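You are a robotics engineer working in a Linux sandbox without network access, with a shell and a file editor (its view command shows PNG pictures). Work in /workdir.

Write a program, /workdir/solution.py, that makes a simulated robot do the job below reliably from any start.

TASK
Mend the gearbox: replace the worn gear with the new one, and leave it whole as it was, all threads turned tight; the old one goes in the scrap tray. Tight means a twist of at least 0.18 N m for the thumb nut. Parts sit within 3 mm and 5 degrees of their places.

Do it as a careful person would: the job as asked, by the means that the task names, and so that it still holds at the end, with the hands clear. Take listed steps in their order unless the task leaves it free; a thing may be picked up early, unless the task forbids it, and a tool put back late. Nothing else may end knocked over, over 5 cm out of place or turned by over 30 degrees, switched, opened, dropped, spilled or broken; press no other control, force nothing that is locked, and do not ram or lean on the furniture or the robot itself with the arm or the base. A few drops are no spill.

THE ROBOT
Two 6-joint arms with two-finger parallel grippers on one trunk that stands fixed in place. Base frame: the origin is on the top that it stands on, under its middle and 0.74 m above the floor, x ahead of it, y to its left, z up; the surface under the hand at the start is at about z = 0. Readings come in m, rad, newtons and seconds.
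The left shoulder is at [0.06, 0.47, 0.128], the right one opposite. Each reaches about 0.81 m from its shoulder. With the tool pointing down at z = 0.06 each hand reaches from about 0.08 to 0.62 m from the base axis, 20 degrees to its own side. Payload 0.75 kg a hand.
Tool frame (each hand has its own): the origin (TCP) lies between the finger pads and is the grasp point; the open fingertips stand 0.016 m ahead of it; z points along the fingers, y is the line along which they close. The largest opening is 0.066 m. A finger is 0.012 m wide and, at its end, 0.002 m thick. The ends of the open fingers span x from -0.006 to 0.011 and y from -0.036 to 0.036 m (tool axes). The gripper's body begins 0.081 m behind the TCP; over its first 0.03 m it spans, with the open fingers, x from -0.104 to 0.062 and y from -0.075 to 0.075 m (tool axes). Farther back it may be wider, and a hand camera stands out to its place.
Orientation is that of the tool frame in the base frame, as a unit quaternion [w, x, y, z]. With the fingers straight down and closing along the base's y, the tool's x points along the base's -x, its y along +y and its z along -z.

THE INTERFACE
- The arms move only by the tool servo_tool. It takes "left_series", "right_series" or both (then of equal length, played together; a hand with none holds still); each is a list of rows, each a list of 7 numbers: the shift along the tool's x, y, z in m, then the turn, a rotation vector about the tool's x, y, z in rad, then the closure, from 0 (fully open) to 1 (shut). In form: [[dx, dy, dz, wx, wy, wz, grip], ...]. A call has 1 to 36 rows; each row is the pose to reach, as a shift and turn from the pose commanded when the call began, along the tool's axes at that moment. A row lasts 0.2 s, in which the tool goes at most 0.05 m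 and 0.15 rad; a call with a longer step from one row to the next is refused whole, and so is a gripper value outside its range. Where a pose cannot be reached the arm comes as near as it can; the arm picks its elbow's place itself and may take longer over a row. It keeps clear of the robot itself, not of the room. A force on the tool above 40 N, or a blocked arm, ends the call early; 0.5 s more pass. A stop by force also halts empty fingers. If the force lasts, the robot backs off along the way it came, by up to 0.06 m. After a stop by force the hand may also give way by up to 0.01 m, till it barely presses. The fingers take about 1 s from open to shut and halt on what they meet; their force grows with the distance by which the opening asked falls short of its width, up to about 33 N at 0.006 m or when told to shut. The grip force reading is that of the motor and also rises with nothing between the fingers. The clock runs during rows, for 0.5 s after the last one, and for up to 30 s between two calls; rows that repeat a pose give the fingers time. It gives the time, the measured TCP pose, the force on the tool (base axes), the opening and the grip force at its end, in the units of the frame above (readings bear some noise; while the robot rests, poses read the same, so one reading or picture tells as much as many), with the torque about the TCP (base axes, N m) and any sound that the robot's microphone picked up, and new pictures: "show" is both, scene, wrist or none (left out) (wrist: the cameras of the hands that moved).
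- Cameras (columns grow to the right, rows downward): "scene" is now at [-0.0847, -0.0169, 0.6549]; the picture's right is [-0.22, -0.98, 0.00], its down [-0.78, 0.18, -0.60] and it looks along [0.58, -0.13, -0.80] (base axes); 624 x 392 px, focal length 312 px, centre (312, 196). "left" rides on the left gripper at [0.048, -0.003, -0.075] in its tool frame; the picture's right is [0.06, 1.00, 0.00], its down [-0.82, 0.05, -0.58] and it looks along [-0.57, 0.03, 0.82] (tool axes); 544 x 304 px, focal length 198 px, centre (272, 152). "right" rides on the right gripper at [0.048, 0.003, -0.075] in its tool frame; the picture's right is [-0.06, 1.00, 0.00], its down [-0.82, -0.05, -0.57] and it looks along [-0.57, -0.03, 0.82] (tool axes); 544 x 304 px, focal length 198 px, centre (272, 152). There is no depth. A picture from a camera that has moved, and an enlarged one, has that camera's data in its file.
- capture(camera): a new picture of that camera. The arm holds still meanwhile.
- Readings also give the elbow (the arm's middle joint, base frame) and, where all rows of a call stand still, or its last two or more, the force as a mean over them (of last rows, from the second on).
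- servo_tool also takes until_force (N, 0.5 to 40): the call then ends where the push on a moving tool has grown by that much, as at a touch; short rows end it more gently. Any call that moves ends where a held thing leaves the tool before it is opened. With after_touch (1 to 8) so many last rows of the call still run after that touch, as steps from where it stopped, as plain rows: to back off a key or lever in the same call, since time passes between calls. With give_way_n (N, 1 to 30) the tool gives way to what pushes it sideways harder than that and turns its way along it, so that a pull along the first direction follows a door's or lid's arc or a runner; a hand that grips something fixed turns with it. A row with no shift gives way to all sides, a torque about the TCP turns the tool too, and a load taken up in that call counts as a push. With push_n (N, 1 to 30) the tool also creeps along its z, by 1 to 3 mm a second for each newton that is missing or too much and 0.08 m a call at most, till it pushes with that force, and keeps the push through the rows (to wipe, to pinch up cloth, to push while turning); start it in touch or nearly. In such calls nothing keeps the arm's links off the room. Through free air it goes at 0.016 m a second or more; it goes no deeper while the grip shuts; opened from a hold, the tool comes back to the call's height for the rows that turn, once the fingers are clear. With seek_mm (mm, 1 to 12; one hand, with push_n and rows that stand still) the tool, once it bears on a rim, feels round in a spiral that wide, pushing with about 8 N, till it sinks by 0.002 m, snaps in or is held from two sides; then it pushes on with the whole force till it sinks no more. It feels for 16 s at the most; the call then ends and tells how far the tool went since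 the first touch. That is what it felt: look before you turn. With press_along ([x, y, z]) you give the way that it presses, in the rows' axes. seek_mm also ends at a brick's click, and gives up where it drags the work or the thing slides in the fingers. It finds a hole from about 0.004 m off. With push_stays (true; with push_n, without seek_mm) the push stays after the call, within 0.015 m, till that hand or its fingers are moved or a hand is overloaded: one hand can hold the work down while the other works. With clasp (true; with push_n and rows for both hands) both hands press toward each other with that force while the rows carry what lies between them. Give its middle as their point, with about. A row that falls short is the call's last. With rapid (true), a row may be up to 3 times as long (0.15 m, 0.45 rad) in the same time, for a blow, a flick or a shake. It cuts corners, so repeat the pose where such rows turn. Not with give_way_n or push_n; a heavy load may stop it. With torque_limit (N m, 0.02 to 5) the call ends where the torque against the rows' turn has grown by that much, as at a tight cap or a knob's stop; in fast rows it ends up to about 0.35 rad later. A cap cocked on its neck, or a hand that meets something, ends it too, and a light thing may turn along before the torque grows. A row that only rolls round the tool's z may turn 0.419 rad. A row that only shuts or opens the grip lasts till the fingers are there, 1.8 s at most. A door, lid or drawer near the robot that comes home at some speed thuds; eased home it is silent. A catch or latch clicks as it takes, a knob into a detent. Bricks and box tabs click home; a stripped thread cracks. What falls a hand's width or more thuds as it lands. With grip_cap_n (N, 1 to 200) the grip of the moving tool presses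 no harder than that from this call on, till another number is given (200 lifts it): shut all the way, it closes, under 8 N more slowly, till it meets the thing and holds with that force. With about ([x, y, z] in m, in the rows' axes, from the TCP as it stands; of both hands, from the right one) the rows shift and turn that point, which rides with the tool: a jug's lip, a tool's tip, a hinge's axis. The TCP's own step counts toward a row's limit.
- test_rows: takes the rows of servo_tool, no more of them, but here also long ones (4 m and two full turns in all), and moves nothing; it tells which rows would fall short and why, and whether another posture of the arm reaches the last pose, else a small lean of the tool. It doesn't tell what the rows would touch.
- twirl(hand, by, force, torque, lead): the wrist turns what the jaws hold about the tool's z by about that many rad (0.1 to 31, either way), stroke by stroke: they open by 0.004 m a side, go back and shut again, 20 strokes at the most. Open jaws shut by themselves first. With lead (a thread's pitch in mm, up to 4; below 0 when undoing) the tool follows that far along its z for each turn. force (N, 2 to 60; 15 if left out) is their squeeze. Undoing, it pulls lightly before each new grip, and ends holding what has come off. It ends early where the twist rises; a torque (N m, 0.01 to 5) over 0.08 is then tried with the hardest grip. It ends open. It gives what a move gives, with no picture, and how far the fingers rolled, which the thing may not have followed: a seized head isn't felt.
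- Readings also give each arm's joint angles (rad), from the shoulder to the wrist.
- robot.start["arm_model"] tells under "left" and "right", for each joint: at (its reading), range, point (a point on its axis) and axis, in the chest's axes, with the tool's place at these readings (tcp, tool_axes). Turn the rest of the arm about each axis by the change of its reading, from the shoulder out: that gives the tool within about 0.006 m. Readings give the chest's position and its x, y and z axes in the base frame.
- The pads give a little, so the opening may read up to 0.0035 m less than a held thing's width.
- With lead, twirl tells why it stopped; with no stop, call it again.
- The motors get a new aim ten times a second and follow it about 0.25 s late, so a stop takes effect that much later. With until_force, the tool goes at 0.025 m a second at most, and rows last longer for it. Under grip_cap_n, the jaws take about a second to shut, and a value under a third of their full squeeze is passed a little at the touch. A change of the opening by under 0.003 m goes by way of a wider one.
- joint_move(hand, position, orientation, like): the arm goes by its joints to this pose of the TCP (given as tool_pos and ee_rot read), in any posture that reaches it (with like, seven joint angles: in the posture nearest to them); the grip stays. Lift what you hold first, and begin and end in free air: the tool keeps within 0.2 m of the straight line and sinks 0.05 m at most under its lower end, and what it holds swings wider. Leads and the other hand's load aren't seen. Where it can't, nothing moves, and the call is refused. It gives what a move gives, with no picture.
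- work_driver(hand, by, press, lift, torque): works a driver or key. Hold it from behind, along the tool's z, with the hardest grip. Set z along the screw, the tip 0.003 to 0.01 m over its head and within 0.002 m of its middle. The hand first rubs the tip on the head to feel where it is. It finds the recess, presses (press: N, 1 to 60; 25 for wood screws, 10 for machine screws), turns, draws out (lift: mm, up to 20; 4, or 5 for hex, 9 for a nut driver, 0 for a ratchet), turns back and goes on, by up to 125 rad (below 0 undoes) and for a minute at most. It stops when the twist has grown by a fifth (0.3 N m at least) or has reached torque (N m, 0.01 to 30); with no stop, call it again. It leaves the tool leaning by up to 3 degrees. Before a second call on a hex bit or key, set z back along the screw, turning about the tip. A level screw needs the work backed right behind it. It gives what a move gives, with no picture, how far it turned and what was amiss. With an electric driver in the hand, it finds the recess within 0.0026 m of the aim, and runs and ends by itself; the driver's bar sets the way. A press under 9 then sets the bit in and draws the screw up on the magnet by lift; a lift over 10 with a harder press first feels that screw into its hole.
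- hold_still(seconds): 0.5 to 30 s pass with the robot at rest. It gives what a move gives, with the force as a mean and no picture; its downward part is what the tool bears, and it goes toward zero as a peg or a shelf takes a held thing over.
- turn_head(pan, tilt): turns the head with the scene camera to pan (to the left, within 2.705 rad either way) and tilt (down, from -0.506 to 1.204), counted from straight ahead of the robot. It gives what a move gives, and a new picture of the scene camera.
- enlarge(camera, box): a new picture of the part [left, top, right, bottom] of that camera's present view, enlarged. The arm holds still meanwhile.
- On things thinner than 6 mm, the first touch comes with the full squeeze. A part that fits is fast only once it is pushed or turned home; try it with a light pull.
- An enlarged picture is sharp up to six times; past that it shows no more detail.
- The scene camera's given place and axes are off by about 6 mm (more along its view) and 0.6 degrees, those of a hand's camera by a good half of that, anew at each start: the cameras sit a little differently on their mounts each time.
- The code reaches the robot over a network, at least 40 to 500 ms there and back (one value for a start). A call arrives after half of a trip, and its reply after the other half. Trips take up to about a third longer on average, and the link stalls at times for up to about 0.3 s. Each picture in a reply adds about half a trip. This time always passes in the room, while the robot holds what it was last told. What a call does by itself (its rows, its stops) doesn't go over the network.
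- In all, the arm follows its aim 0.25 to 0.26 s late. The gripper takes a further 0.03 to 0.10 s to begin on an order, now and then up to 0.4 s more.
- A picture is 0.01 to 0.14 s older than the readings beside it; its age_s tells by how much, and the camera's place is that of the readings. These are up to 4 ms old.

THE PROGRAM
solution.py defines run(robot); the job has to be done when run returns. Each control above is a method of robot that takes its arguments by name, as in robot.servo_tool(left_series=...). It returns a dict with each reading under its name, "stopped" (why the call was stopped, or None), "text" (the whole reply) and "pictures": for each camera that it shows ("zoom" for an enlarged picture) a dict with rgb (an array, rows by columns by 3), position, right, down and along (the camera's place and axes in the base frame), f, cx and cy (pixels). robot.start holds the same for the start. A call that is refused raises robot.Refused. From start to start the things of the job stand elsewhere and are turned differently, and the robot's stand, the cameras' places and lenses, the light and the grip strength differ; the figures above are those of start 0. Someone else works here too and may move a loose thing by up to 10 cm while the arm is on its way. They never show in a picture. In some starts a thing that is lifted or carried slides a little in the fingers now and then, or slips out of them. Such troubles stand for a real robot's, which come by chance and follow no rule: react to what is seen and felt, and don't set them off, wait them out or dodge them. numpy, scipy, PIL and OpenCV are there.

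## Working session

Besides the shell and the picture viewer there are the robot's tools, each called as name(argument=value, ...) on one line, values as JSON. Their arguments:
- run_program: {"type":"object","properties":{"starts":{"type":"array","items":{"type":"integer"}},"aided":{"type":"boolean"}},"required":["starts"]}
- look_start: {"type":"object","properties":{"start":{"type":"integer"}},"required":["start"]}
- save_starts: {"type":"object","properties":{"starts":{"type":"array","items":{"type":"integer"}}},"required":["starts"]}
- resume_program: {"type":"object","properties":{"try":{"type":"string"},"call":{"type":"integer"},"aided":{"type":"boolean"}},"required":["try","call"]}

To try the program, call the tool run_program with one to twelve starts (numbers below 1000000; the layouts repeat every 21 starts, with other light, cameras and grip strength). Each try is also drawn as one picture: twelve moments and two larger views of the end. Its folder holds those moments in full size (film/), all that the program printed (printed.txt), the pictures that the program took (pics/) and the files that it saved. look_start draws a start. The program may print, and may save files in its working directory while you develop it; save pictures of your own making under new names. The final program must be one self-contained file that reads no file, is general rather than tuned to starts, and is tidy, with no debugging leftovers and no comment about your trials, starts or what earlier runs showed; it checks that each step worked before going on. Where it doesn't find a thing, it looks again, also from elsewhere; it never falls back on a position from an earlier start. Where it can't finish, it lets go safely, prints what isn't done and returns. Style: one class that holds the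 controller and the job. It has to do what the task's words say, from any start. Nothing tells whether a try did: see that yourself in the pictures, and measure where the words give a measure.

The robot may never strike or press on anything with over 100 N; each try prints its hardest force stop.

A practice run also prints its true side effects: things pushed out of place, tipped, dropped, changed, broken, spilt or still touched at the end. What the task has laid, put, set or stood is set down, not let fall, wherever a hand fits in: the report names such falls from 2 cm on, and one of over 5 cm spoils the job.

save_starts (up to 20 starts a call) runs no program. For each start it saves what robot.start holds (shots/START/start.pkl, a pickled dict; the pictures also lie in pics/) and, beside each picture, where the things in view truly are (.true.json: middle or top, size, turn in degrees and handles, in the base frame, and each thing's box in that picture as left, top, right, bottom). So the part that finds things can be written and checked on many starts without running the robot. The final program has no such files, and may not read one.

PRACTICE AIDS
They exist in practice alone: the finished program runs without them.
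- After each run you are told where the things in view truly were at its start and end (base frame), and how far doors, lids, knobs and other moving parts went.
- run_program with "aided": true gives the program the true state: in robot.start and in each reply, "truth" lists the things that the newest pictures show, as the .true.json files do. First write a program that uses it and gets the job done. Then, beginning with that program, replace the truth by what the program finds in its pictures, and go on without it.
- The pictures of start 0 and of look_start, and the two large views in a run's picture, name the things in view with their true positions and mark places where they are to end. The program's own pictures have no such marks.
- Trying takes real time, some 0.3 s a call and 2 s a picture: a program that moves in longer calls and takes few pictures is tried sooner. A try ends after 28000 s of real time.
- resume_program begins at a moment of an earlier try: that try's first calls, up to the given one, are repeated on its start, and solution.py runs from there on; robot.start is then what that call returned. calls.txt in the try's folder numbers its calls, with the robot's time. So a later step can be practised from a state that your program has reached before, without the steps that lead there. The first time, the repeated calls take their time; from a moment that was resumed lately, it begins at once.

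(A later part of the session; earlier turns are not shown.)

```bash
cd /workdir && sed -n 275,425p src/e_job.py
```

```text
        self.set_down(hand, self.standing(hand, spot))
        if tilt(self.place[name]) > 0.2:
            self.lost[name] = spot
        self.rest(name)

    def tray_pose(self, hand, grasp=FLIP @ frame(np.multiply(GEAR["hold"], (1, 0, -1)))):
        """The tool's pose that lays a gear into the tray with most room round the arm, and that room."""
        tray, options = self.place["tray"][:3, 3], [(-1.0, None)]
        corners, askew = apply(grasp, np.vstack(GEAR["solids"])), tilt(FLIP @ grasp) > 0.75
        for lean in np.arange(0, 1.0, 0.08):
            for back in (0, 0.012):
                pose = self.leaned(hand, self.facing(hand, tray) @ FLIP, lean)
                middle = tray - back * self.outward(hand, tray) - apply(pose @ grasp, 0.005 * UP)
                pose = shifted(pose, (*middle[:2], 0.004 - apply(pose, corners)[:, 2].min()))
                if self.reaches(hand, shifted(pose, 0.04 * UP)) and (askew or tilt(pose @ grasp) < 0.75):
                    room = min(self.clearance(hand, self.joints_for(hand, shifted(pose, height * UP)), ["tray"], False)
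                               for height in (0, 0.04))
                    options.append((min(room, 0.03) - 0.01 * tilt(pose @ grasp) - 0.2 * back, pose))
        return max(options, key=lambda option: option[0])

    def lay_in_tray(self, hand, name):
        for seen in (False, True):
            room, goal = self.tray_pose(hand, self.held[hand][1])
            if room < -0.012:
                raise RuntimeError("the tray is out of reach")
            self.travel(hand, shifted(goal, 0.04 * UP))
            self.see_grasp(hand)
            if not seen:
                self.see_tray(hand)
        self.set_down(hand, goal)
        self.rest(name, 0.003)

    def in_tray(self, name):
        corners = np.vstack(self.solids(name, inv(self.place["tray"]) @ self.place[name]))
        return np.all(np.abs(corners.mean(0)[:2]) < (0.045, 0.035)) and corners[:, 2].min() < 0.02

    # ---------------------------------------------------------------- moving the housing

    def in_reach(self, housing, spare=0.003):
        """Tells whether the left hand can work on the housing from straight above."""
        above = housing @ frame(0.132 * UP) @ FLIP
        return self.reaches("left", shifted(above, spare * self.outward("left", housing[:3, 3])))

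    def slide_way(self, goal):
        """The housing's poses on its way to goal: it swivels where it is farthest off, and else goes along its length."""
        far, near = sorted((self.place["housing"], goal), key=lambda pose: -norm(pose[:3, 3] - self.shoulder("left")))
        along = (inv(self.SWIVEL) @ inv(near) @ far @ self.SWIVEL)[0, 3]
        return [self.place["housing"], near @ frame((along, 0, 0)), goal]

    def working_place(self):
        """A place in reach to which the housing slides on a short way, clear of things and of the table's edge."""
        self.make_way()
        inside, options = depth_in(self.table_top(self.see_table())), []
        outline = np.vstack([loop(oblong(-0.155, 0.072, 0.036), 0.004, 0.008),
                             loop(oblong(-0.064, 0.064, 0.029), 0.058, 0.008)])[:, :3]
        for turn in np.arange(-0.8, 0.81, 0.04):
            turned = self.place["housing"] @ self.SWIVEL @ spin(turn) @ inv(self.SWIVEL)
            for length in sorted(np.arange(-0.2, 0.2, 0.003), key=abs):
                goal = turned @ frame((length, 0, 0))
                if self.in_reach(goal, 0.008):
                    swept = np.vstack([apply(pose, outline) for pose in np.linspace(turned, goal, 8)])
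                    room = self.distances(swept, self.place.keys() - {"housing", *self.fitted}).min()
                    brink = max(0, 0.12 - inside[cells_at(goal[:3, 3:].T)][0])
                    if room > 0 and inside[cells_at(swept)].mean() > 0.03:
                        options.append((min(room, 0.025) - 0.1 * abs(length) - 0.01 * abs(turn) - 0.3 * brink, goal))
                    break
        if not options:
            raise RuntimeError("there is no room to slide the gearbox into reach")
        return max(options, key=lambda option: option[0])[1]

    def drag(self, hand, goal):
        """Takes a hand level to goal against friction, in short steps, aiming past each by as much as the soft arm lags."""
        start, lead = self.tool(hand), np.zeros(3)
        way = offset(goal, start) * (1, 1, 0, 0, 0, 1)
        for share in [*np.linspace(0, 1, int(norm(way[:2]) / 0.015) + 2)[1:], 1, 1]:
            if norm(offset(goal, self.tool(hand)) * (1, 1, 0, 0, 0, 0.1)) < 0.004:
                return
            step = moved(start, share * way)
            if not self.slide(hand, shifted(step, lead), 0.01, touch=True):
                return
            lead += (step - self.tool(hand))[:3, 3] * (0.8, 0.8, 0)
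            lead *= min(1, 0.045 / (norm(lead) + 1e-9))

    def push_off(self):
        """Pushes the raised end of the leaflet's stand back with shut fingers, so that it slides off what props it up."""
        leaflet = self.place["leaflet"]
        end, back = np.sign(leaflet[2, 0]), leaflet[:3, 1] * (1, 1, 0)
        point = apply(leaflet, (0.18 * end, -0.082, 0.025))
        hand = min(self.HANDS, key=lambda hand: norm(point - self.shoulder(hand)))
        lean = np.cross(0.35 * back - 0.4 * end * leaflet[:3, 0], UP)
        touching = moved(self.facing(hand, point) @ FLIP, np.r_[0, 0, 0, lean]) @ frame(-0.016 * UP)
        self.jaws(hand, 0.004)
        self.travel(hand, shifted(touching, 0.03 * (UP - back)))
        self.settle(hand, shifted(touching, -0.02 * back))
        self.drag(hand, shifted(touching, 0.065 * back))
        self.slide(hand, shifted(touching, 0.05 * (UP - back)))
        self.make_way()

    def move_housing(self, goal):
        """Grips the closed gearbox by the near end of its cover and slides it over the table."""
        self.jaws("left", self.OPENING)
        self.survey_housing()
        for lean in np.arange(0, 0.7, 0.05):
            grip = frame((0.045, 0, 0.056)) @ FLIP @ self.PADS @ frame(turn=(0, -lean, 0)) @ inv(self.PADS)
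            if all(self.reaches("left", shifted(pose @ grip, 0.06 * UP)) for pose in self.slide_way(goal)):
                break
        self.travel("left", shifted(self.place["housing"] @ grip, 0.025 * UP))
        for height in (0.025, 0.025, 0, 0):
            self.see_housing()
            self.settle("left", shifted(self.place["housing"] @ grip, height * UP))
        if not self.grip("left", PARTS["cover"]["width"], 25):
            raise RuntimeError("the fingers missed the gearbox")
        start, corner, _ = self.slide_way(goal)
        grip = inv(start) @ self.tool("left")
        for pose in (corner, goal):
            self.drag("left", pose @ grip)
        end = self.tool("left") @ inv(grip)
        self.set_housing(frame((*end[:2, 3], 0), yaw(end) * UP))
        self.jaws("left", self.OPENING)
        self.rise("left", 0.035, 0.012)
        try:
            self.survey_housing((0.012, 0.008, 0.07, 0.2))
        finally:
            self.pulled = self.place["housing"] @ inv(start) @ self.pulled

    # ---------------------------------------------------------------- the thread

    def roll(self, to, step=0.41, sink=0.0, **options):
        """Rolls the left wrist to a joint reading; a higher one undoes the thread."""
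        arm = self.arms["left"]
        turn = (to - self.q["left"][5]) * np.sign(arm["axes"][5] @ arm["tool"][:3, 2])
        shares = np.linspace(0, 1, int(abs(turn) / step) + 2)[1:]
        rows = [[0, 0, sink * share, 0, 0, turn * share, arm["closure"]] for share in shares.tolist()]
        self.note(self.robot.servo_tool(left_series=rows, **options))

    def grip_nut(self, roll, force):
        """Rolls the open hand back, centres it on the stud and grips the nut."""
        self.jaws("left", 0.042)
        self.roll(roll)
        self.set_housing(self.place["housing"])
        turn = yaw(inv(self.place["thumb nut"]) @ self.tool("left"))
        self.settle("left", self.place["thumb nut"] @ frame(PARTS["thumb nut"]["hold"], turn * UP) @ FLIP)
        if not self.grip("left", PARTS["thumb nut"]["width"], force):
            raise RuntimeError("the fingers missed the thumb nut")

    def recentre(self):
        """Looks again at the gearbox and at the nut's height, from above the nut."""
        self.jaws("left", 0.048)
        self.roll(0)
        self.see_fitted("thumb nut", self.see_housing((0.005, 0.003, 0.002, 0.15)))
```

```bash
cd /workdir && cat src/a_head.py
```

```text
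"""Replaces the worn gear of a gearbox and closes the gearbox again."""
import cv2
import numpy as np
from numpy.linalg import inv, norm
from scipy.spatial import ConvexHull
from scipy.spatial.transform import Rotation

UP = np.array([0.0, 0.0, 1.0])
FLIP = np.diag([1.0, -1.0, -1.0, 1.0])
DARK, ANY, LINE = 1, 0, 2  # Kinds of edge: darker inside, any step, thin dark line.


def frame(place=(0, 0, 0), turn=(0, 0, 0)):
    pose = np.eye(4)
    pose[:3, :3], pose[:3, 3] = Rotation.from_rotvec(turn).as_matrix(), place
    return pose


def spin(angle):
    return frame(turn=angle * UP)


def shifted(pose, shift):
    return frame(shift) @ pose


def apply(pose, points):
    return np.asarray(points, float) @ pose[:3, :3].T + pose[:3, 3]


def offset(goal, pose):
    """The shift and the rotation vector, in base axes, that take pose to goal."""
    return np.concatenate([goal[:3, 3] - pose[:3, 3], cv2.Rodrigues(goal[:3, :3] @ pose[:3, :3].T)[0][:, 0]])


def moved(pose, step):
    result = frame(pose[:3, 3] + step[:3], step[3:])
    result[:3, :3] = result[:3, :3] @ pose[:3, :3]
    return result


def yaw(pose):
    return np.arctan2(pose[1, 0], pose[0, 0])


def tilt(pose):
    return np.arccos(np.clip(pose[2, 2], -1, 1))


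def wrap(angle, period=2 * np.pi):
    return (angle + period / 2) % period - period / 2


def chain(corners, step, kind):
    """Edge samples (point, tangent, kind) along a line of corners."""
    rows = []
    for a, b in zip(np.array(corners[:-1], float), np.array(corners[1:], float)):
        count = max(1, round(norm(b - a) / step))
        rows += [[*(a + (b - a) * (i + 0.5) / count), *((b - a) / norm(b - a)), kind] for i in range(count)]
    return np.array(rows)


def loop(corners, z, step, kind=ANY):
    return chain([(x, y, z) for x, y in [*corners, corners[0]]], step, kind)


def oblong(x0, x1, y):
    return [(x0, -y), (x1, -y), (x1, y), (x0, y)]


def star(count, profile, x=0.0):
    """An outline that repeats a profile of (radius, sideways offset) count times round (x, 0)."""
    return [(x + r * np.cos(a) - s * np.sin(a), r * np.sin(a) + s * np.cos(a))
            for a in np.arange(count) * 2 * np.pi / count for r, s in profile]


def ring(radius, z, x=0.0, count=24, kind=ANY):
    return loop(star(count, [(radius / np.cos(np.pi / count), 0)], x), z, 1.0, kind)


def placed(pose, edges):
    return np.c_[apply(pose, edges[:, :3]), edges[:, 3:6] @ pose[:3, :3].T, edges[:, 6]]


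def prism(corners, z0, z1):
    return np.array([(x, y, z) for x, y in corners for z in (z0, z1)])


def drum(radius, z0, z1, x=0.0):
    return prism(star(12, [(radius, 0)], x), z0, z1)


def faces(points):
    """The planes that bound a convex solid, with a level one that blunts any ridge at its top."""
    return np.unique(np.vstack([ConvexHull(points).equations, (*UP, -points[:, 2].max())]).round(6), axis=0)


def project(view, points):
    local = (np.asarray(points, float) - view["pose"][:3, 3]) @ view["pose"][:3, :3]
    return view["centre"] + view["f"] * local[..., :2] / np.maximum(local[..., 2:], 1e-3)


def sample(image, pixels):
    """Values of an image at rows of pixel positions; zero outside it."""
    return cv2.remap(image, (pixels - 0.5).astype(np.float32), None, cv2.INTER_LINEAR)


def cells_at(points):
    """The rows and the columns of the cells of the table's plane that lie under these points."""
    return tuple(np.clip((GRID[0, 0] - points)[:, :2] / 0.002, 0, np.subtract(GRID.shape[:2], 1)).astype(int).T)


def depth_in(cells):
    """How far each cell of the table's plane lies inside a set of cells."""
    return 0.002 * cv2.distanceTransform(cells.astype(np.uint8), cv2.DIST_L2, 5)


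TEETH = star(22, [(0.01935, -0.00145), (0.0212, -0.0012), (0.0233, -0.0004),
                  (0.0233, 0.0004), (0.0212, 0.0012), (0.01935, 0.00145)])
LOBES = np.array(star(12, [(0.0134, 0), (0.01185, 0.00317)]))
LID = [(x, y, 0.046) for x, y in oblong(-0.0642, 0.0642, 0.029)]
LEANS = (0, 0.3, np.pi, 2.35, np.pi / 2, 0.8)  # The tilts at which a part comes to rest; all but two only after a fall.
GEAR = dict(
    edges=[ring(0.0075, 0.026, count=36), ring(0.0032, 0.026), ring(0.0076, 0.010)],
    teeth=[loop(TEETH, 0.010, 0.002)],
    under=[loop(TEETH, 0, 0.002), ring(0.0032, 0, count=36)],
    solids=[drum(0.0235, 0, 0.010), drum(0.0077, 0.010, 0.026)],
    seat=(0.034, 0, 0.018), entry=0.0315, pitch=np.pi / 11, width=0.015, hold=(0.002, 0, 0.029),
    middle=0.01, rim=(0.015, 0.045), leans=LEANS, falls=[(0.034, 0, 0.021), (0.02, 0, 0.016)])

# Each part in its own frame: the origin is the middle of its underside. The seat is its place in the
# housing, entry the height above that at which its bore meets the shaft, hold the point where the tool grips it,
# rim the tool's height and the width for gripping it when it has toppled, and falls the places on the
# housing at which it may come to rest after slipping out.
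PARTS = {
    "thumb nut": dict(
        edges=[ring(0.0034, 0.016)],
        teeth=[loop(0.955 * LOBES, 0.016, 0.0012), loop(LOBES, 0.005, 0.0012)],
        under=[loop(LOBES, 0.005, 0.0012), ring(0.007, 0), ring(0.003, 0)],
        solids=[drum(0.0122, 0.005, 0.015), drum(0.007, 0, 0.005)],
        seat=(0, 0, 0.058), entry=0.0133, pitch=np.pi / 6, width=0.026, hold=(0, 0, 0.019),
        tint=(-1.15, -0.01, 0.02), middle=0.01, rim=(0.0205, 0.026), leans=LEANS,
        falls=[(0, 0, 0.062)] + [(x, y, 0.058) for x in (0, 0.033, -0.033) for y in (-0.015, 0.015)]),
    "cover": dict(
        edges=[chain((LID + LID)[i:i + 2], 0.002, ANY if i % 2 else DARK) for i in range(4)] + [ring(0.004, 0.046)],
        teeth=[],
        under=[loop(oblong(-0.064, 0.064, 0.029), z, 0.002) for z in (0, 0.046)],
        solids=[prism(oblong(-0.064, 0.064, 0.029), 0, 0.046)],
        seat=(0, 0, 0.012), entry=0.015, pitch=np.pi, width=0.058, hold=(0, 0, 0.045),
        tint=(-0.9, -0.03, 0.09), middle=0.023, rim=(0.033, 0.058), leans=LEANS[:3],
        falls=[(0, 0, 0.015), (0.04, 0, 0.012)]),
    "double gear": dict(
        edges=[ring(0.0084, 0.036, count=36), ring(0.0032, 0.0362), ring(0.0086, 0.0226)],
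        teeth=[loop(TEETH, 0.0226, 0.002)],
        under=[loop(TEETH, 0.013, 0.002), ring(0.0032, 0, count=36)],
        solids=[drum(0.0135, 0, 0.013), drum(0.0235, 0.013, 0.0226), drum(0.0087, 0.0226, 0.036)],
        seat=(0, 0, 0.018), entry=0.0533, pitch=np.pi / 11, width=0.017, hold=(0.002, 0, 0.0415),
        tint=(-0.68, -0.26, 0.48), middle=0.02, rim=(0.028, 0.045), leans=LEANS, falls=[(0, 0, 0.021)]),
    "worn gear": dict(GEAR, tint=(-0.9, 0.2, -0.26)),
    "new gear": dict(GEAR, tint=(-0.15, 0, 0)),
}

# The housing's origin lies on the table under the stud; its x points away from the motor.
HOUSING = dict(
    edges=[loop(oblong(-0.0599, 0.0599, 0.0247), 0.0138, 0.002, LINE),
           loop(oblong(-0.155, 0.072, 0.036), 0.0105, 0.004, DARK),
           ring(0.0064, 0.046, -0.034), ring(0.0018, 0.050, -0.034, 16),
           ring(0.0018, 0.050, 0.034, 16), ring(0.002, 0.0718, 0, 16)],
    solids=[prism(oblong(-0.155, 0.072, 0.036), 0, 0.0102), drum(0.022, -0.152, -0.068, 0.035)[:, ::-1],
            drum(0.0135, 0.031, 0.041, -0.034), drum(0.0065, 0.016, 0.046, -0.034),
            drum(0.003, 0.016, 0.072), drum(0.003, 0.016, 0.050, 0.034)],
    tint=(-0.8, -0.02, 0.05), middle=0.02, pitch=2 * np.pi)
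GEARBOX = dict(
    edges=[HOUSING["edges"][1]] + [placed(frame(PARTS[name]["seat"]), rows) for name in ("cover", "thumb nut")
                                   for rows in PARTS[name]["teeth"] or PARTS[name]["edges"][:4]],
    solids=HOUSING["solids"][:2] + [PARTS[name]["solids"][0] + PARTS[name]["seat"] for name in ("cover", "thumb nut")],
    tint=(-1.1, -0.03, 0.09), middle=0.04, pitch=2 * np.pi)
TRAY = dict(
    edges=[loop(oblong(-0.0545, 0.0545, 0.0445), 0.028, 0.003)],
    solids=[prism(oblong(-0.055, 0.055, 0.045), 0, 0.028)],
    tint=(-0.73, 0.85, 0), middle=0.014, pitch=np.pi)
CUP = dict(
    edges=[ring(0.0438, 0.112, count=64), ring(0.0366, 0.0464, count=48), ring(0.0336, 0.0217, count=48)]
    + [ring(radius, z, count=48, kind=DARK) * (1, 1, 1, -1, -1, 1, 1) for radius, z in ((0.0412, 0.0885), (0.0387, 0.0646))],
    solids=[np.vstack([drum(0.0305, 0, 0), drum(0.043, 0.11, 0.11)]), drum(0.046, 0.11, 0.112)],
    tint=(-0.95, 0.15, -0.2), middle=0.008, pitch=0.0)
BLOCK = dict(
    edges=[loop(oblong(-0.0295, 0.0295, 0.0295), 0.008, 0.002)],
    solids=[prism(oblong(-0.0295, 0.0295, 0.0295), 0, 0.008), drum(0.004, 0.008, 0.03)],
    tint=(-0.42, 0.18, -0.26), middle=0.010, pitch=np.pi / 2)
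BOARD = [(-0.21, -0.0965, 0.0), (0.21, -0.0965, 0.0), (0.21, 0.06, 0.265), (-0.21, 0.06, 0.265)]
LEAFLET = dict(
    edges=[chain(BOARD + BOARD[:1], 0.008, ANY), loop(oblong(-0.21, 0.21, 0.0965), 0, 0.012)]
    + [chain([(x, 0.088, 0.002), (x, 0.032, 0.212)], 0.006, ANY) for x in (-0.126, 0.126)],
    solids=[np.vstack([BOARD, (-0.21, 0.0965, 0), (0.21, 0.0965, 0)])],
    walls=[np.vstack([BOARD, np.add(BOARD, (0, 0.002, 0))])],
    tint=(-0.2, 0, 0), middle=0.11, pitch=2 * np.pi, leans=(0, 0, 0.16))
SHAPES = {**PARTS, "housing": HOUSING, "gearbox": GEARBOX, "tray": TRAY, "cup": CUP, "block": BLOCK, "leaflet": LEAFLET,
          "trunk": dict(solids=[drum(0.05, 0, 0.03), np.vstack([drum(0.025, 0.03, 0.03), drum(0.025, 0.5, 0.5, -0.12)])])}

# The table's plane in cells of 2 mm.
GRID = np.dstack(np.broadcast_arrays(np.arange(0.76, -0.06, -0.002)[:, None], np.arange(0.44, -0.56, -0.002), 0.0))


class GearboxMender:
    """Controls both arms and the cameras, and does the job with them."""

    HANDS = ("left", "right")
    JOINTS = [0, 1, 3, 4, 5, 6]
    PLAY = np.array([4.0, 13.0, 4.0, 2.0, 1.5, 4.0]) * 1e-3  # How far friction keeps each joint behind its aim.
    OPENING = 0.066
    PADS = frame((0.002, 0, 0.010))
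    SWIVEL = frame((-0.08, 0, 0))  # The point about which the housing turns when its free end is moved aside.
    TRIES = 9
    TOPPLED = 0.55  # From this tilt on, a part is gripped by its rim and set upright.
    TWIST = 0.28  # N m beyond the wrist's friction: well over what counts as tight, well under what strips the thread.

    def __init__(self, robot):
        self.robot, self.troubles = robot, (RuntimeError, np.linalg.LinAlgError, robot.Refused)
        self.random = np.random.default_rng(0)
        self.arms = {hand: self.describe_arm(hand) for hand in self.HANDS}
        self.lenses = {name: self.as_view(picture) for name, picture in robot.start["pictures"].items()}
        self.q, self.reading = {}, {}
        self.note(robot.start)
        for hand, arm in self.arms.items():
            arm["mount"] = inv(self.tool(hand)) @ self.lenses[hand]["pose"]
            self.trust_reading(hand)
        self.hulls = {name: [faces(points) for points in shape["solids"]] for name, shape in SHAPES.items()}
        self.place = {"trunk": frame()}  # Where each thing that is not in a hand was last seen.
        self.held = {}  # For each hand that holds a part: its name and its pose in the tool frame.
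        self.fitted = dict.fromkeys(["worn gear", "double gear", "cover", "thumb nut"], 0.0)  # Height above the seat.
        self.pan, self.scene_shift = None, np.zeros(3)
        self.pulled = frame()  # How the robot has moved the gearbox.
        self.lost = {}  # Where each lost thing was last known to be.
        self.patience = self.TRIES  # How many more tries the present step gets.
        self.bumped = False  # Whether an arm has met something since the obstacles were last looked at.
        self.missed = []  # The tool's poses for the grips that have failed since the last good one.
        self.idle_twist = []  # Torque readings while the nut turned freely.
        self.turned = dict.fromkeys(PARTS, 0.0)  # How each part is, or is to be, turned in the housing.
        self.toothed = None  # The gear in the housing whose teeth were last measured.
```

```bash
cd /workdir && cat src/b_arm.py
```

```text
    # ---------------------------------------------------------------- arm model

    def describe_arm(self, hand):
        start = self.robot.start
        model = start["arm_model"][hand]
        at, limits, points, axes = (np.array(model[key])[self.JOINTS] for key in ("at", "range", "point", "axis"))
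        tool = frame(np.add(model["tcp"], start["chest position"]),
                     Rotation.from_matrix(np.transpose(model["tool_axes"])).as_rotvec())
        return dict(at=at, limits=limits.T, points=points + start["chest position"], tool=tool,
                    axes=axes / norm(axes, axis=1)[:, None], closure=0.0, width=0.0, lag=np.zeros(6), mount_fit=0.4,
                    error=np.zeros(9), doubt=np.diag([0.04] * 6 + [0.004] * 3) ** 2)

    def forward(self, hand, q):
        """The tool's pose, its Jacobian and the joints' places for these joint angles."""
        arm = self.arms[hand]
        turns = Rotation.from_rotvec(arm["axes"] * (q - arm["at"])[:, None]).as_matrix()
        link, points, axes = np.eye(4), [], []
        for point, axis, turn in zip(arm["points"], arm["axes"], turns):
            points.append(link[:3, :3] @ point + link[:3, 3])
            axes.append(link[:3, :3] @ axis)
            link[:3, :3] = link[:3, :3] @ turn
            link[:3, 3] = points[-1] - link[:3, :3] @ point
        pose, points, axes = link @ arm["tool"], np.array(points), np.array(axes).T
        levers = (pose[:3, 3] - points).T
        return pose, np.vstack([axes[[1, 2, 0]] * levers[[2, 0, 1]] - axes[[2, 0, 1]] * levers[[1, 2, 0]], axes]), points

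    def inverse(self, hand, goal, q):
        low, high = self.arms[hand]["limits"] + [[0, 0, 0.25, 0, 0, -9], [0, 0, 0, 0, 0, 9]]
        for _ in range(30):
            pose, jacobian, _ = self.forward(hand, q)
            miss = offset(goal, pose)
            if np.abs(miss).max() < 1e-5:
                break
            step = np.linalg.solve(jacobian.T @ jacobian + 1e-5 * np.eye(6), jacobian.T @ miss)
            q = np.clip(q + step * min(1, 0.4 / np.abs(step).max()), low, high)
        return q

    def tool(self, hand, q=None):
        """Where the tool truly is at these joint readings, as far as the cameras have told."""
        error = self.arms[hand]["error"]
        return shifted(self.forward(hand, (self.q[hand] if q is None else q) + error[:6])[0], error[6:])

    def joints_for(self, hand, goal, near=None):
        """The joint readings that put the tool at goal, or as near as it comes."""
        arm = self.arms[hand]
        seed = arm["at"] if near is None else near
        q = self.inverse(hand, shifted(goal, -arm["error"][6:]), seed + arm["error"][:6]) - arm["error"][:6]
        if near is None:
            q[5] = wrap(q[5])
        return np.clip(q, *arm["limits"])

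    def reaches(self, hand, goal):
        if norm(apply(goal, (0, 0, -0.2)) - self.arms[hand]["error"][6:] - self.shoulder(hand)) > 0.607:
            return False
        return np.abs(offset(goal, self.tool(hand, self.joints_for(hand, goal)))).max() < 0.001

    def learn_error(self, hand, rows, miss, noise, point):
        """Kalman update of the joints' offsets from some rows of the offset of a point fixed to the tool."""
        arm = self.arms[hand]
        pose, jacobian, _ = self.forward(hand, self.q[hand] + arm["error"][:6])
        jacobian[:3] += np.cross(jacobian[3:].T, point - pose[:3, 3]).T
        effect = np.hstack([jacobian, np.eye(6, 3)])[rows]
        gain = arm["doubt"] @ effect.T @ inv(effect @ arm["doubt"] @ effect.T + np.diag(noise) ** 2)
        arm["error"] += gain @ miss
        arm["doubt"] -= gain @ effect @ arm["doubt"]

    def trust_reading(self, hand):
        """Whatever the tool's true lean, its place is within some millimetres of the reading."""
        place = self.tool(hand)[:3, 3]
        self.learn_error(hand, [0, 1, 2], self.forward(hand, self.q[hand])[0][:3, 3] - place, [0.006] * 3, place)

    def shoulder(self, hand):
        return self.arms[hand]["points"][1]

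    def outward(self, hand, point):
        way = (point - self.shoulder(hand)) * (1, 1, 0)
        return way / norm(way)

    def facing(self, hand, point):
        """The level frame at a point whose x points at the shoulder, as the unrolled tool's x does."""
        way = self.outward(hand, point)
        return frame(point, np.arctan2(-way[1], -way[0]) * UP)

    def leaned(self, hand, pose, angle):
        """The tool's pose with the fingers leaned away from the shoulder, about their pads."""
        turn = angle * np.cross(self.outward(hand, pose[:3, 3]), UP)
        return moved(pose @ self.PADS, np.r_[0, 0, 0, turn]) @ inv(self.PADS)

    def clearance(self, hand, q, skip=(), tips=True):
        """How far the arm stays from the table and the known things on it; with tips, also the fingertips and their load."""
        pose, (_, shoulder, elbow, _, wrist, _) = self.tool(hand, q), self.forward(hand, q)[2]
        bend = moved(frame(), np.r_[0, 0, 0, -0.197 * np.cross(UP, self.outward(hand, wrist))])
        corner = shoulder + 0.98 * apply(bend, elbow - shoulder)
        links = [(shoulder, corner, 0.022), (corner, elbow, 0.035), (elbow, wrist, 0.03),
                 (wrist, apply(pose, (0, 0, -0.11)), 0.035)]
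        side = max(self.gap(hand), 0.03) / 2
        body = [(-0.094, 0, -0.095), (-0.094, 0, -0.125), (-0.055, 0, -0.095), (0.052, 0, -0.085)]
        body += [(x, y, -0.095) for x in (-0.02, 0.02) for y in (-0.065, -0.03, 0.03, 0.065)]
        body += [(0.003, s * (side + y), z) for s in (-1, 1) for y, z in ((0.012, -0.05), (0.002, -0.02))]
        body += [(0.003, s * (side - 0.006), 0.004) for s in (-1, 1) if tips]
        balls = [np.c_[np.linspace(a, b, 10), np.full(10, radius)] for a, b, radius in links]
        balls.append(np.c_[apply(pose, body), np.full(len(body), 0.012)])
        if tips and hand in self.held:
            name, grasp = self.held[hand]
            corners = np.vstack(PARTS[name]["solids"])
            corners = apply(pose @ grasp, np.vstack([corners * (x, 1, 1) for x in (0, 0.5, 1)]))
            balls.append(np.c_[corners, np.zeros(len(corners))])
        balls = np.vstack(balls)
        room = np.minimum(self.distances(balls[:, :3], self.place.keys() - set(skip)), balls[:, 2] + 0.02)
        return (room - balls[:, 3]).min()

    def distances(self, points, names):
        room = np.ones(len(points))
        for name in names:
            local = apply(inv(self.place[name]), points)
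            for planes in self.hulls[name]:
                room = np.minimum(room, (local @ planes[:, :3].T + planes[:, 3]).max(1))
        return room

    # ---------------------------------------------------------------- motion

    def note(self, reply):
        self.reading = reply
        for hand in self.HANDS:
            w, x, y, z = reply[hand + "_ee_rot"]
            pose = frame(reply[hand + "_tool_pos"], Rotation.from_quat([x, y, z, w]).as_rotvec())
            self.q[hand] = self.inverse(hand, pose, np.array(reply[hand + "_joint angles"])[self.JOINTS])

    def gap(self, hand):
        return self.reading[hand + "_finger_gap"]

    def play(self, hand, path, touch=False, **options):
        """Runs through joint readings, aiming ahead of each joint by as much as its friction holds it back.

        With touch, the tool may be held short by something, and is then known to press on it."""
        arm, lag = self.arms[hand], np.zeros(6)
        path = list(path)
        while path:
            start = self.q[hand]
            last, aim, rows = start, start + arm["lag"], []
            origin, reached = inv(self.forward(hand, aim)[0]), np.zeros(6)
            while path and len(rows) < 30:
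                going = np.abs(path[0] - last) > 0.15 * self.PLAY + 2e-4
                lag = np.where(going, np.sign(path[0] - last) * self.PLAY, lag)
                last = np.where(going, path.pop(0), last)
                step = offset(origin @ self.forward(hand, last + lag)[0], np.eye(4))
                if norm(step[3:]) > 2.6 and rows:
                    path.insert(0, last)
                    break
                count = int(max(norm((step - reached)[:3]) / 0.048, norm((step - reached)[3:]) / 0.145)) + 1
                rows += [[*row, arm["closure"]] for row in np.linspace(reached, step, count + 1)[1:].tolist()]
                aim, reached = last + lag, step
            self.note(self.robot.servo_tool(**{hand + "_series": rows}, **options))
            arm["lag"] = aim - self.q[hand]
            if self.reading["stopped"]:
                arm["lag"] = np.zeros(6)
                return False
            if not touch:
                went = np.abs(self.q[hand] - start) > 0.003
                arm["lag"] = np.where(went, lag, np.clip(arm["lag"], -self.PLAY, self.PLAY))
        return True

    def line(self, hand, q, goal, step):
        """Joint readings along a straight line from q to goal, easing in and out."""
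        start = self.tool(hand, q)
        way = offset(goal, start)
        count = int(1.5 * max(norm(way[:3]) / step, norm(way[3:]) / 0.11)) + 1
        path = [q]
        for share in np.linspace(0, 1, count + 1)[1:]:
            path.append(self.joints_for(hand, moved(start, way * share ** 2 * (3 - 2 * share)), path[-1]))
        return path[1:]

    def swing(self, hand, start, end):
        """Joint readings along an even change of all joints, easing in and out."""
        poses = [self.tool(hand, q) for q in np.linspace(start, end, 13)]
        steps = np.array([offset(b, a) for a, b in zip(poses, poses[1:])])
        count = int(18 * max(norm(steps[:, :3], axis=1).max() / 0.035, norm(steps[:, 3:], axis=1).max() / 0.125)) + 1
        return [start + (end - start) * share ** 2 * (3 - 2 * share) for share in np.linspace(0, 1, count + 1)[1:]]

    def slide(self, hand, goal, step=0.02, **options):
        return self.play(hand, self.line(hand, self.q[hand], goal, step), **options)

    def rise(self, hand, height, step=0.02, **options):
        return self.slide(hand, shifted(self.tool(hand), height * UP), step, **options)

    def stretched(self, hand, pose):
        """The tool's pose, leaned as far as its reach demands."""
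        for lean in np.arange(0, 1.3, 0.1):
            goal = self.leaned(hand, pose, lean)
            if self.reaches(hand, goal):
                break
        return goal

    def lifted(self, hand, q, height):
        """The joint readings with the tool raised to a height."""
        pose = self.tool(hand, q)
        if height <= pose[2, 3]:
            return q
        return self.joints_for(hand, self.stretched(hand, shifted(pose, (height - pose[2, 3]) * UP)), q)

    def room_along(self, hand, corners, least):
        """The room on a way through these joint readings, or some value below least. A load is kept from over the cup."""
        ends, room = np.array([self.tool(hand, q)[:3, 3] for q in (corners[0], corners[-1])]), 1.0
        way = np.vstack([np.linspace(a, b, int(np.abs((b - a) / (1, 1, 1, 3, 3, 5)).max() / 0.04) + 2)
                         for a, b in zip(corners, corners[1:])])
        for q in self.random.permutation(way):
            place = self.tool(hand, q)[:3, 3]
            if norm((place - ends) * (4, 4, 1), axis=1).min() > 0.03:
                room = min(room, self.clearance(hand, q))
                if hand in self.held and "cup" in self.place:
                    room = min(room, max(0.008, norm((place - self.place["cup"][:3, 3])[:2]) - 0.05))
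            if room < least:
                break
        return room

    def route(self, hand, start, end):
        """The lowest way up, across and down that is clear of the things. Gives the room on it and its corners."""
        best = (-1.0, None)
        for height in np.arange(min(self.tool(hand, q)[2, 3] for q in (start, end)), 0.42, 0.015):
            a, b = self.lifted(hand, start, height), self.lifted(hand, end, height)
            for via in ([], [np.r_[b[0], a[1:]]], [np.r_[a[0], b[1:]]]):
                corners = [start, a, *via, b, end]
                room = self.room_along(hand, corners, best[0] + 0.002)
                if room >= best[0] + 0.002:
                    best = room, corners
                if best[0] > 0.017:
                    return best
        return best

    def travel(self, hand, goal):
        end = self.joints_for(hand, goal)
        if norm((self.tool(hand, end) - goal)[:3, 3]) > 0.02:
            raise RuntimeError(f"the {hand} arm does not reach so far")
        room, corners = self.route(hand, self.q[hand], end)
        if room < -0.008:
            raise RuntimeError(f"the {hand} arm has no free way")
        if not self.play(hand, [q for a, b in zip(corners, corners[1:]) for q in self.swing(hand, a, b)]):
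            if hand in self.held:
                self.feel_grasp(hand)
            self.patience, self.bumped = self.patience - 2, True
            raise RuntimeError(f"the {hand} arm was stopped on its way")

    def home(self, hand):
        place = self.shoulder(hand) * (1, 0.87, 0) + (0.33, 0, 0.24 if hand == "left" else 0.34)
        return self.facing(hand, place) @ FLIP

    def retire(self, hand):
        """Takes an arm out of the way of the other one and of the scene camera."""
        if norm(offset(self.home(hand), self.tool(hand))[:3]) < 0.04:
            return
        if len(self.place) == 1:
            raised = self.lifted(hand, self.q[hand], self.home(hand)[2, 3])
            self.play(hand, self.swing(hand, self.q[hand], raised))
        self.travel(hand, self.home(hand))

    def make_way(self, hand=None):
        """Retires the arms other than this one."""
        for side in self.HANDS:
            if side != hand:
                self.retire(side)

    def trim(self, hand, point, shift, turn=0.0, lifter=2, **options):
        """Shifts a point that rides with the tool a little: sideways by the wrist, which has little friction,
        and up or down by one more joint.

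        A brief roll on the way makes the robot solve its own pose afresh, and so more exactly."""
        pose, jacobian, _ = self.forward(hand, self.q[hand] + self.arms[hand]["error"][:6])
        jacobian[:3] += np.cross(jacobian[3:].T, point - pose[:3, 3]).T
        aims, joints = ([0, 1, 2, 5], [lifter, 3, 4, 5]) if shift[2] else ([0, 1, 5], [3, 4, 5])
        step, rows = np.zeros(6), int(abs(shift[2]) / 0.004) + 1
        step[joints] = np.linalg.solve(jacobian[np.ix_(aims, joints)], np.r_[shift, 0, 0, turn][aims])
        path = self.q[hand] + np.outer(np.minimum(np.arange(1, rows + 2) / rows, 1), step)
        path[-2, 5] += 0.04
        return self.play(hand, path, **options)

    def settle(self, hand, goal, point=(0, 0, 0), leeway=0.002):
        """Brings the tool to goal, most exactly at a point given in the tool frame. Leeway is that of the height."""
        for attempt in range(8):
            pose = self.tool(hand)
            miss, turn = apply(goal, point) - apply(pose, point), offset(goal, pose)[3:]
            miss[2] *= abs(miss[2]) > leeway * (0.75 if attempt < 4 else 2)
            if attempt < 2 and (norm(miss[:2]) > 0.004 or abs(miss[2]) > 0.008 or norm(turn[:2]) > 0.025):
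                self.slide(hand, goal, 0.012)
            elif norm(miss[:2]) > 0.0008 or abs(miss[2]) > leeway or abs(turn[2]) > 0.02:
                gain = max(0.4, 1 - 0.0006 / (norm(miss[:2]) + 1e-9))
                self.trim(hand, apply(pose, point), miss * (gain, gain, 0.7), turn[2])
            else:
                break
            if self.reading["stopped"]:
                raise RuntimeError(f"the {hand} hand has met something")

    def jaws(self, hand, opening, force=None):
        """Opens the fingers to a width, or with a force shuts them on what lies between them."""
        arm = self.arms[hand]
        if np.any(np.abs(arm["lag"]) > 1.2 * self.PLAY):
            self.play(hand, [self.q[hand]])
        arm["closure"] = float(np.clip(1 - opening / self.OPENING, 0, 1))
        row = [0, 0, 0, 0, 0, 0, arm["closure"]]
        self.note(self.robot.servo_tool(**{hand + "_series": [row]}, **({"grip_cap_n": force} if force else {})))

    def grip(self, hand, width, force):
        """Shuts the fingers. Tells whether they met something of this width."""
        self.arms[hand]["width"] = width
        self.jaws(hand, 0, force)
        return self.holds(hand)

    def holds(self, hand):
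        return abs(self.gap(hand) + 0.001 - self.arms[hand]["width"]) < 0.004
```

```bash
cd /workdir && cat src/z_dev.py | head -120; cat tools/full.txt; cat tools/pull.txt; cat tools/off.py; cat tools/ed.py; cat /tmp/k8.py
```

```text
# ======================================================================== development only
import pickle, time, os
np.set_printoptions(precision=2, suppress=True, linewidth=200)


TN = {'thumb nut': 'thumb nut', 'cover': 'gear cover', 'double gear': 'blue double gear', 'worn gear': 'worn gear', 'new gear': 'gear', 'tray': 'scrap tray', 'housing': 'drive housing'}
LOG = open('log.txt', 'w', buffering=1)
def log(*a): print(*a, file=LOG)


class Spy:
    def __init__(s, robot):
        s.r, s.start, s.n, s.truth, s.Refused = robot, robot.start, 0, {}, robot.Refused
        s.see(robot.start)

    def see(s, r):
        for t in r.get('truth') or []:
            if 'centre' in t: s.truth[t['name']] = t

    def __getattr__(s, k):
        def f(**a):
            if s.__dict__.get('open_last') and k == 'servo_tool':
                for rows in (a.get('left_series'), a.get('right_series')):
                    for row in (rows or [])[-s.open_last:]: row[6] = 0.0
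                s.open_last = 0
            r = getattr(s.r, k)(**a); s.n += 1; s.see(r)
            if r.get('stopped'): log(f'   #{s.n} STOP', r['stopped'][:150])
            snd = [l for l in r.get('text', '').split('\n') if 'sound' in l or 'heard' in l]
            if snd: log(f'   #{s.n}', snd)
            return r
        return f


class Dev(GearboxMender):
    def __init__(s, robot, state=None):
        s.fits = []; s.tag = ''
        if state: s.robot = Spy(robot); s.restore(state)
        else: super().__init__(Spy(robot))

    def say(s, *a): log(f'#{s.robot.n} t{s.reading["time_s"]:.0f}', *a)

    def match(s, view, edges, hulls, guess, spread, hidden=()):
        pose, share = super().match(view, edges, hulls, guess, spread, hidden)
        if s.__dict__.get('quiet'): return pose, share
        c = edges[:, :3].mean(0); d = inv(guess) @ pose
        s.say('   fit', s.tag, (apply(d, c) - c) * 1e3, np.degrees(offset(d, np.eye(4))[3:]), round(float(share), 2))
        s.fits.append(dict(n=s.robot.n, tag=s.tag, view={k: (v.astype(np.uint8) if k == 'rgb' else v) for k, v in view.items() if k != 'tone'}, edges=edges, hulls=hulls, guess=guess, spread=spread, hidden=hidden, pose=pose, share=share, fitted=dict(s.fitted)))
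        s.tag = ''
        return pose, share

    def match_shape(s, view, name, *a, **k):
        s.tag = name + (' held' if any(h[0] == name for h in s.held.values()) else ''); return super().match_shape(view, name, *a, **k)

    def match_housing(s, *a, **k):
        s.tag = 'housing'; return super().match_housing(*a, **k)

    def settle(s, hand, goal, point=(0, 0, 0), *a, **k):
        n = s.robot.n; super().settle(hand, goal, point, *a, **k); p = s.tool(hand)
        s.say('   settle', s.robot.n - n, (apply(p, point) - apply(goal, point)) * 1e3, np.degrees(offset(p, goal)[3:]))

    def roll(s, to, *a, **k):
        super().roll(to, *a, **k); r = s.reading
        if s.arms['left']['closure'] > .9: s.say('   roll', round(to, 2), round(s.q['left'][5], 3), 'gap', s.gap('left'), 'F', r['left_ft_force'], 'T', r['left_torque'], 'at', apply(inv(s.place['housing']), s.tool('left')[:3, 3]) * 1e3)

    def see_grasp(s, hand):
        r = super().see_grasp(hand); g = s.held[hand][1]
        s.say('   grasp', s.held[hand][0], g[:3, 3] * 1e3, 'axis', np.degrees(g[:2, 2]), 'gap', s.gap(hand), r); return r

    def best_grasp(s, hand, name):
        r = super().best_grasp(hand, name); g = r[1]
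        if g is None: s.say('   best_grasp', hand, name, None); return r
        t = s.place[name] @ g
        s.say('   best_grasp', hand, name, 'part tilt', round(np.degrees(tilt(s.place[name]))), 'rel', round(np.degrees(tilt(g @ FLIP))), 'tool tilt', round(np.degrees(tilt(t @ FLIP))), 'roll', round(np.degrees(yaw(inv(s.facing(hand, t[:3, 3])) @ t))), round(r[0] * 1e3)); return r

    def seek(s, name):
        lost = name in s.lost
        super().seek(name)
        if lost: s.say('SOUGHT', name, s.place[name][:3, 3] * 1e3, 'tilt', round(np.degrees(tilt(s.place[name]))), 'fitted', s.fitted.get(name)); s.tell(TN.get(name))

    def travel(s, hand, goal):
        todo = s.__dict__.get('inject', {})
        key = (s.__dict__.get('step'), s.held[hand][0] if hand in s.held else None)
        if key in todo:
            n, share, turn = todo[key]
            if n: todo[key] = (n - 1, share, turn)
            else:
                del todo[key]
                room, corners = s.route(hand, s.q[hand], s.joints_for(hand, goal))
                path = [q for a, b in zip(corners, corners[1:]) for q in s.swing(hand, a, b)]
                P = np.array([s.tool(hand, q)[:3, 3] for q in [s.q[hand]] + path]); L = np.cumsum(norm(np.diff(P, axis=0), axis=1))
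                k = int(np.searchsorted(L, share * L[-1] if share > 0 else -share)) + 1
                if norm(turn):
                    s.play(hand, path[:k]); s.slide(hand, shifted(s.tool(hand) @ frame(turn=turn), 0.02 * UP))
                else:
                    s.robot.open_last = 3; s.play(hand, path[:min(k + 1, 28)])
                s.say('INJECT drop', key, s.carried(hand)[:3, 3] * 1e3)
                s.jaws(hand, 0.066); s.note(s.robot.hold_still(seconds=1))
                raise RuntimeError('injected drop')
        super().travel(hand, goal)

    def drag(s, hand, goal):
        s.dragging = goal; super().drag(hand, goal); s.dragging = None; s.tell('leaflet')

    def slide(s, hand, goal, *a, **k):
        r = super().slide(hand, goal, *a, **k); g = s.__dict__.get('dragging')
        if g is not None:
            d = offset(inv(g) @ s.tool(hand), frame()); s.say('   dragged', d[:3] * 1e3, np.degrees(d[3:]), 'aim', (inv(g) @ goal)[:3, 3] * 1e3, 'F', s.reading['left_ft_force'], s.reading['left_torque'], s.gap(hand))
        return r

    def working_place(s):
        g = super().working_place(); d = inv(s.place['housing']) @ g
        s.say('   working_place', d[:2, 3] * 1e3, np.degrees(yaw(d)), {k: (inv(g) @ s.place[k])[:2, 3] * 1e3 for k in ('block', 'cup') if k in s.place}); return g

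    def report(s, name):
        d = inv(s.seat(name)) @ s.tool('left') @ s.held['left'][1]; r = s.reading
        s.say('   at', name, d[:3, 3] * 1e3, np.degrees(offset(d, np.eye(4))[3:]), 'F', r['left_ft_force'], 'T', r['left_torque'])

    def tell(s, *names):


def run(robot):
    s = Dev(robot)
    try: s.run()
    finally: s.dump()


def run(robot):
    s = Dev(robot)
    try:
        s.attempt(s.survey); s.patience = 9
        s.bring_into_reach(); s.tell('drive housing', 'gear cover', 'paper cup'); s.say('in reach', s.place['housing'][:3, 3])
        s.put_back(); s.make_way(); s.tell('drive housing', 'gear cover', 'paper cup')
    finally: s.dump()
"""offline helpers: loads the sources, fake robot"""
import sys,pickle,json,glob,time
from PIL import Image
exec(''.join(open(f).read() for f in sorted(glob.glob('/workdir/src/[a-y]_*.py'))))
np.set_printoptions(precision=4,suppress=True,linewidth=200)
class Fake:
    def __init__(s,start): s.start=start
def loadpic(f):
    p=json.load(open(f.replace('.png','.json'))); p['rgb']=np.array(Image.open(f).convert('RGB')); return p
def overlay(view,edges,pose,hulls=None,sc=1.5,gain=1.3,hidden=()):
    im=np.clip(255*(np.asarray(view['rgb'],float)/255.*gain)**0.7,0,255).astype(np.uint8)
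    m=GearboxMender.unhidden(view,[*view['fingers'],*hidden]); im[...,2]=np.where(m>0,im[...,2],np.minimum(im[...,2].astype(int)+40,255))
    im=cv2.resize(im,None,fx=sc,fy=sc,interpolation=cv2.INTER_CUBIC)
    if hulls: edges=GearboxMender.visible(edges,hulls,apply(inv(pose),view['pose'][:3,3]))
    for u in project(view,apply(pose,edges[:,:3])):
        if abs(u).max()<5000: cv2.circle(im,tuple(np.round((u*sc-.5)*16).astype(int)),16,(255,0,0),-1,cv2.LINE_AA,4)
    return im
def sheet(ims,cols,out='/tmp/m.png'):
    h=max(i.shape[0] for i in ims); w=max(i.shape[1] for i in ims); rows=(len(ims)+cols-1)//cols
    M=np.zeros((rows*h,cols*w,3),np.uint8)
    for k,i in enumerate(ims): M[k//cols*h:k//cols*h+i.shape[0],k%cols*w:k%cols*w+i.shape[1]]=i
    Image.fromarray(M).save(out)
def bundle(obs,groups,names,fixed=(),rounds=3,span=.0007,verbose=True):
    """obs: list of [view, pose, hulls, hidden]; groups: list of edge arrays. Solves outward and z offsets per group."""
    K=len(groups); par=np.zeros((K,2)); M=GearboxMender
    base=np.vstack([np.c_[g,np.full(len(g),k)] for k,g in enumerate(groups)])
    for rnd in range(rounds):
        A=np.zeros((2*K,2*K)); b=np.zeros(2*K); parts=[]; cnt=np.zeros((K,2)); rs=[[] for _ in range(K)]
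        e=base.copy(); out=np.cross(e[:,3:6],UP); gi=e[:,7].astype(int); e[:,:3]+=out*par[gi,:1]+UP*par[gi,1:]
        for o in obs:
            v,T,hs,hid=o; mask=M.unhidden(v,[*v['fingers'],*hid]); s=M.visible(e,hs,apply(inv(T),v['pose'][:3,3]))
            if len(o)>4: pass
            s=s[sample(mask,project(v,apply(T,s[:,:3]))[None])[0]>.99]
            sc=v['f']/norm(T[:3,3]-v['pose'][:3,3]); reach=max(3,round(span*sc)); px,n,J=M.imaged(v,s[:,:7],T)
            r=M.edge_offsets(v,s[:,:7],px,n,reach,int(np.clip(.0014*sc,2,12))); g=s[:,7].astype(int); ok=np.isfinite(r)
            np.add.at(cnt[:,0],g,1); np.add.at(cnt[:,1],g[ok&(np.abs(np.nan_to_num(r))<max(.8,.0002*sc))],1)
            r,J,s,g=r[ok],J[ok],s[ok],g[ok]; B=np.zeros((len(r),2*K))
            for k in range(K): rs[k]+=list(r[g==k]/sc*1e3)
            B[np.arange(len(r)),2*g]=(J[:,:3]*(np.cross(s[:,3:6],UP)@T[:3,:3].T)).sum(1); B[np.arange(len(r)),2*g+1]=J[:,:3]@T[:3,2]
            soft=max(.6,.25*reach); w=.3/(soft*(1+(r/soft)**2))**2; C=inv((J.T*w)@J+np.diag([1/.01**2]*3+[1/.1**2]*3)); JB=(J.T*w)@B; Jr=(J.T*w)@r
            A+=(B.T*w)@B-JB.T@C@JB; b+=(B.T*w)@r-JB.T@C@Jr; parts.append((C,JB,Jr))
        sig=np.array([[1e-6 if n+'.'+c in fixed else 4e-4 for c in 'nz'] for n in names]).ravel()
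        d=np.linalg.solve(A+np.diag(1/sig**2),b-par.ravel()/sig**2); par+=d.reshape(K,2)
        for o,(C,JB,Jr) in zip(obs,parts): o[1]=moved(o[1],C@(Jr-JB@d))
    sd=np.sqrt(np.diag(inv(A+np.diag(1/sig**2)))).reshape(K,2)
    for k,n in enumerate(names): print(f'{n:10s} out {par[k,0]*1e3:6.2f} z {par[k,1]*1e3:6.2f}  sd {sd[k,0]*1e3:.2f} {sd[k,1]*1e3:.2f} seen {int(cnt[k,0])} share {cnt[k,1]/max(cnt[k,0],1):.2f} mad {np.median(np.abs(rs[k])) if rs[k] else 0:.2f}')
    return par
def getfits(run):
    F=pickle.load(open(f'/workdir/runs/{run}/fits.pkl','rb'))
    for f in F:
        v=f['view']; v['rgb']=v['rgb'].astype(np.float32); v['tone']=np.log(v['rgb'].mean(2)+12)
    return F
def show(f,sc=1,pose=None,gain=1.3,edges=None):
    im=overlay(f['view'],f['edges'] if edges is None else edges,f['pose'] if pose is None else pose,f['hulls'],sc,gain,f['hidden']).copy()
    cv2.putText(im,f"#{f['n']} {f['tag']} {f['share']:.2f}",(5,15),0,.5,(0,255,0),1,cv2.LINE_AA); return im
import re
H,B,C,S,J,Z=('/workdir/src/'+f for f in ('a_head.py','b_arm.py','c_eye.py','d_survey.py','e_job.py','z_dev.py'))
def sub(f,a,b):
    s=open(f).read(); assert s.count(a)==1,(f,a,s.count(a)); open(f,'w').write(s.replace(a,b))
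def method(f,name,text):
    """replaces a method (with its decorator kept) by text"""
    s=open(f).read(); m=list(re.finditer(r'^    def '+name+r'\(.*?(?=^    def |^    @|^    # ---|\Z)',s,re.S|re.M)); assert len(m)==1,(name,len(m))
    tail=s[m[0].end():]; open(f,'w').write(s[:m[0].start()]+(text.strip('\n')+'\n\n' if text.strip() else '')+tail)
exec(open('/workdir/tools/off.py').read())
st=pickle.load(open('/workdir/shots/2/start.pkl','rb'))
class R(Fake): Refused=KeyError
s=GearboxMender(R(st))
L=frame((0.261,-0.163,0.166),(0,0,np.radians(88)))@frame(turn=(0,-np.radians(9),0))@frame((0,0,-0.1325))
print(L)
s.place['leaflet']=L
s.place['gearbox']=frame((0.389,-0.021,0),(0,0,np.radians(135)))
s.q['left']=s.joints_for('left',s.home('left'))
s.reading['left_finger_gap']=0.004
def tr(hand,g,*a,**k):
    q=s.joints_for(hand,g); print(hand,g[:3,3],'reach',s.reaches(hand,g),'clear',s.clearance(hand,q),s.clearance(hand,q,tips=False),s.clearance(hand,q,['leaflet']),q)
s.jaws=lambda *a:None; s.settle=s.drag=s.slide=tr; s.make_way=lambda:None
def tv(hand,g):
    tr(hand,g); r=s.route(hand,s.q[hand],s.joints_for(hand,g)); print('route',r[0])
s.travel=tv
s.push_off()
```

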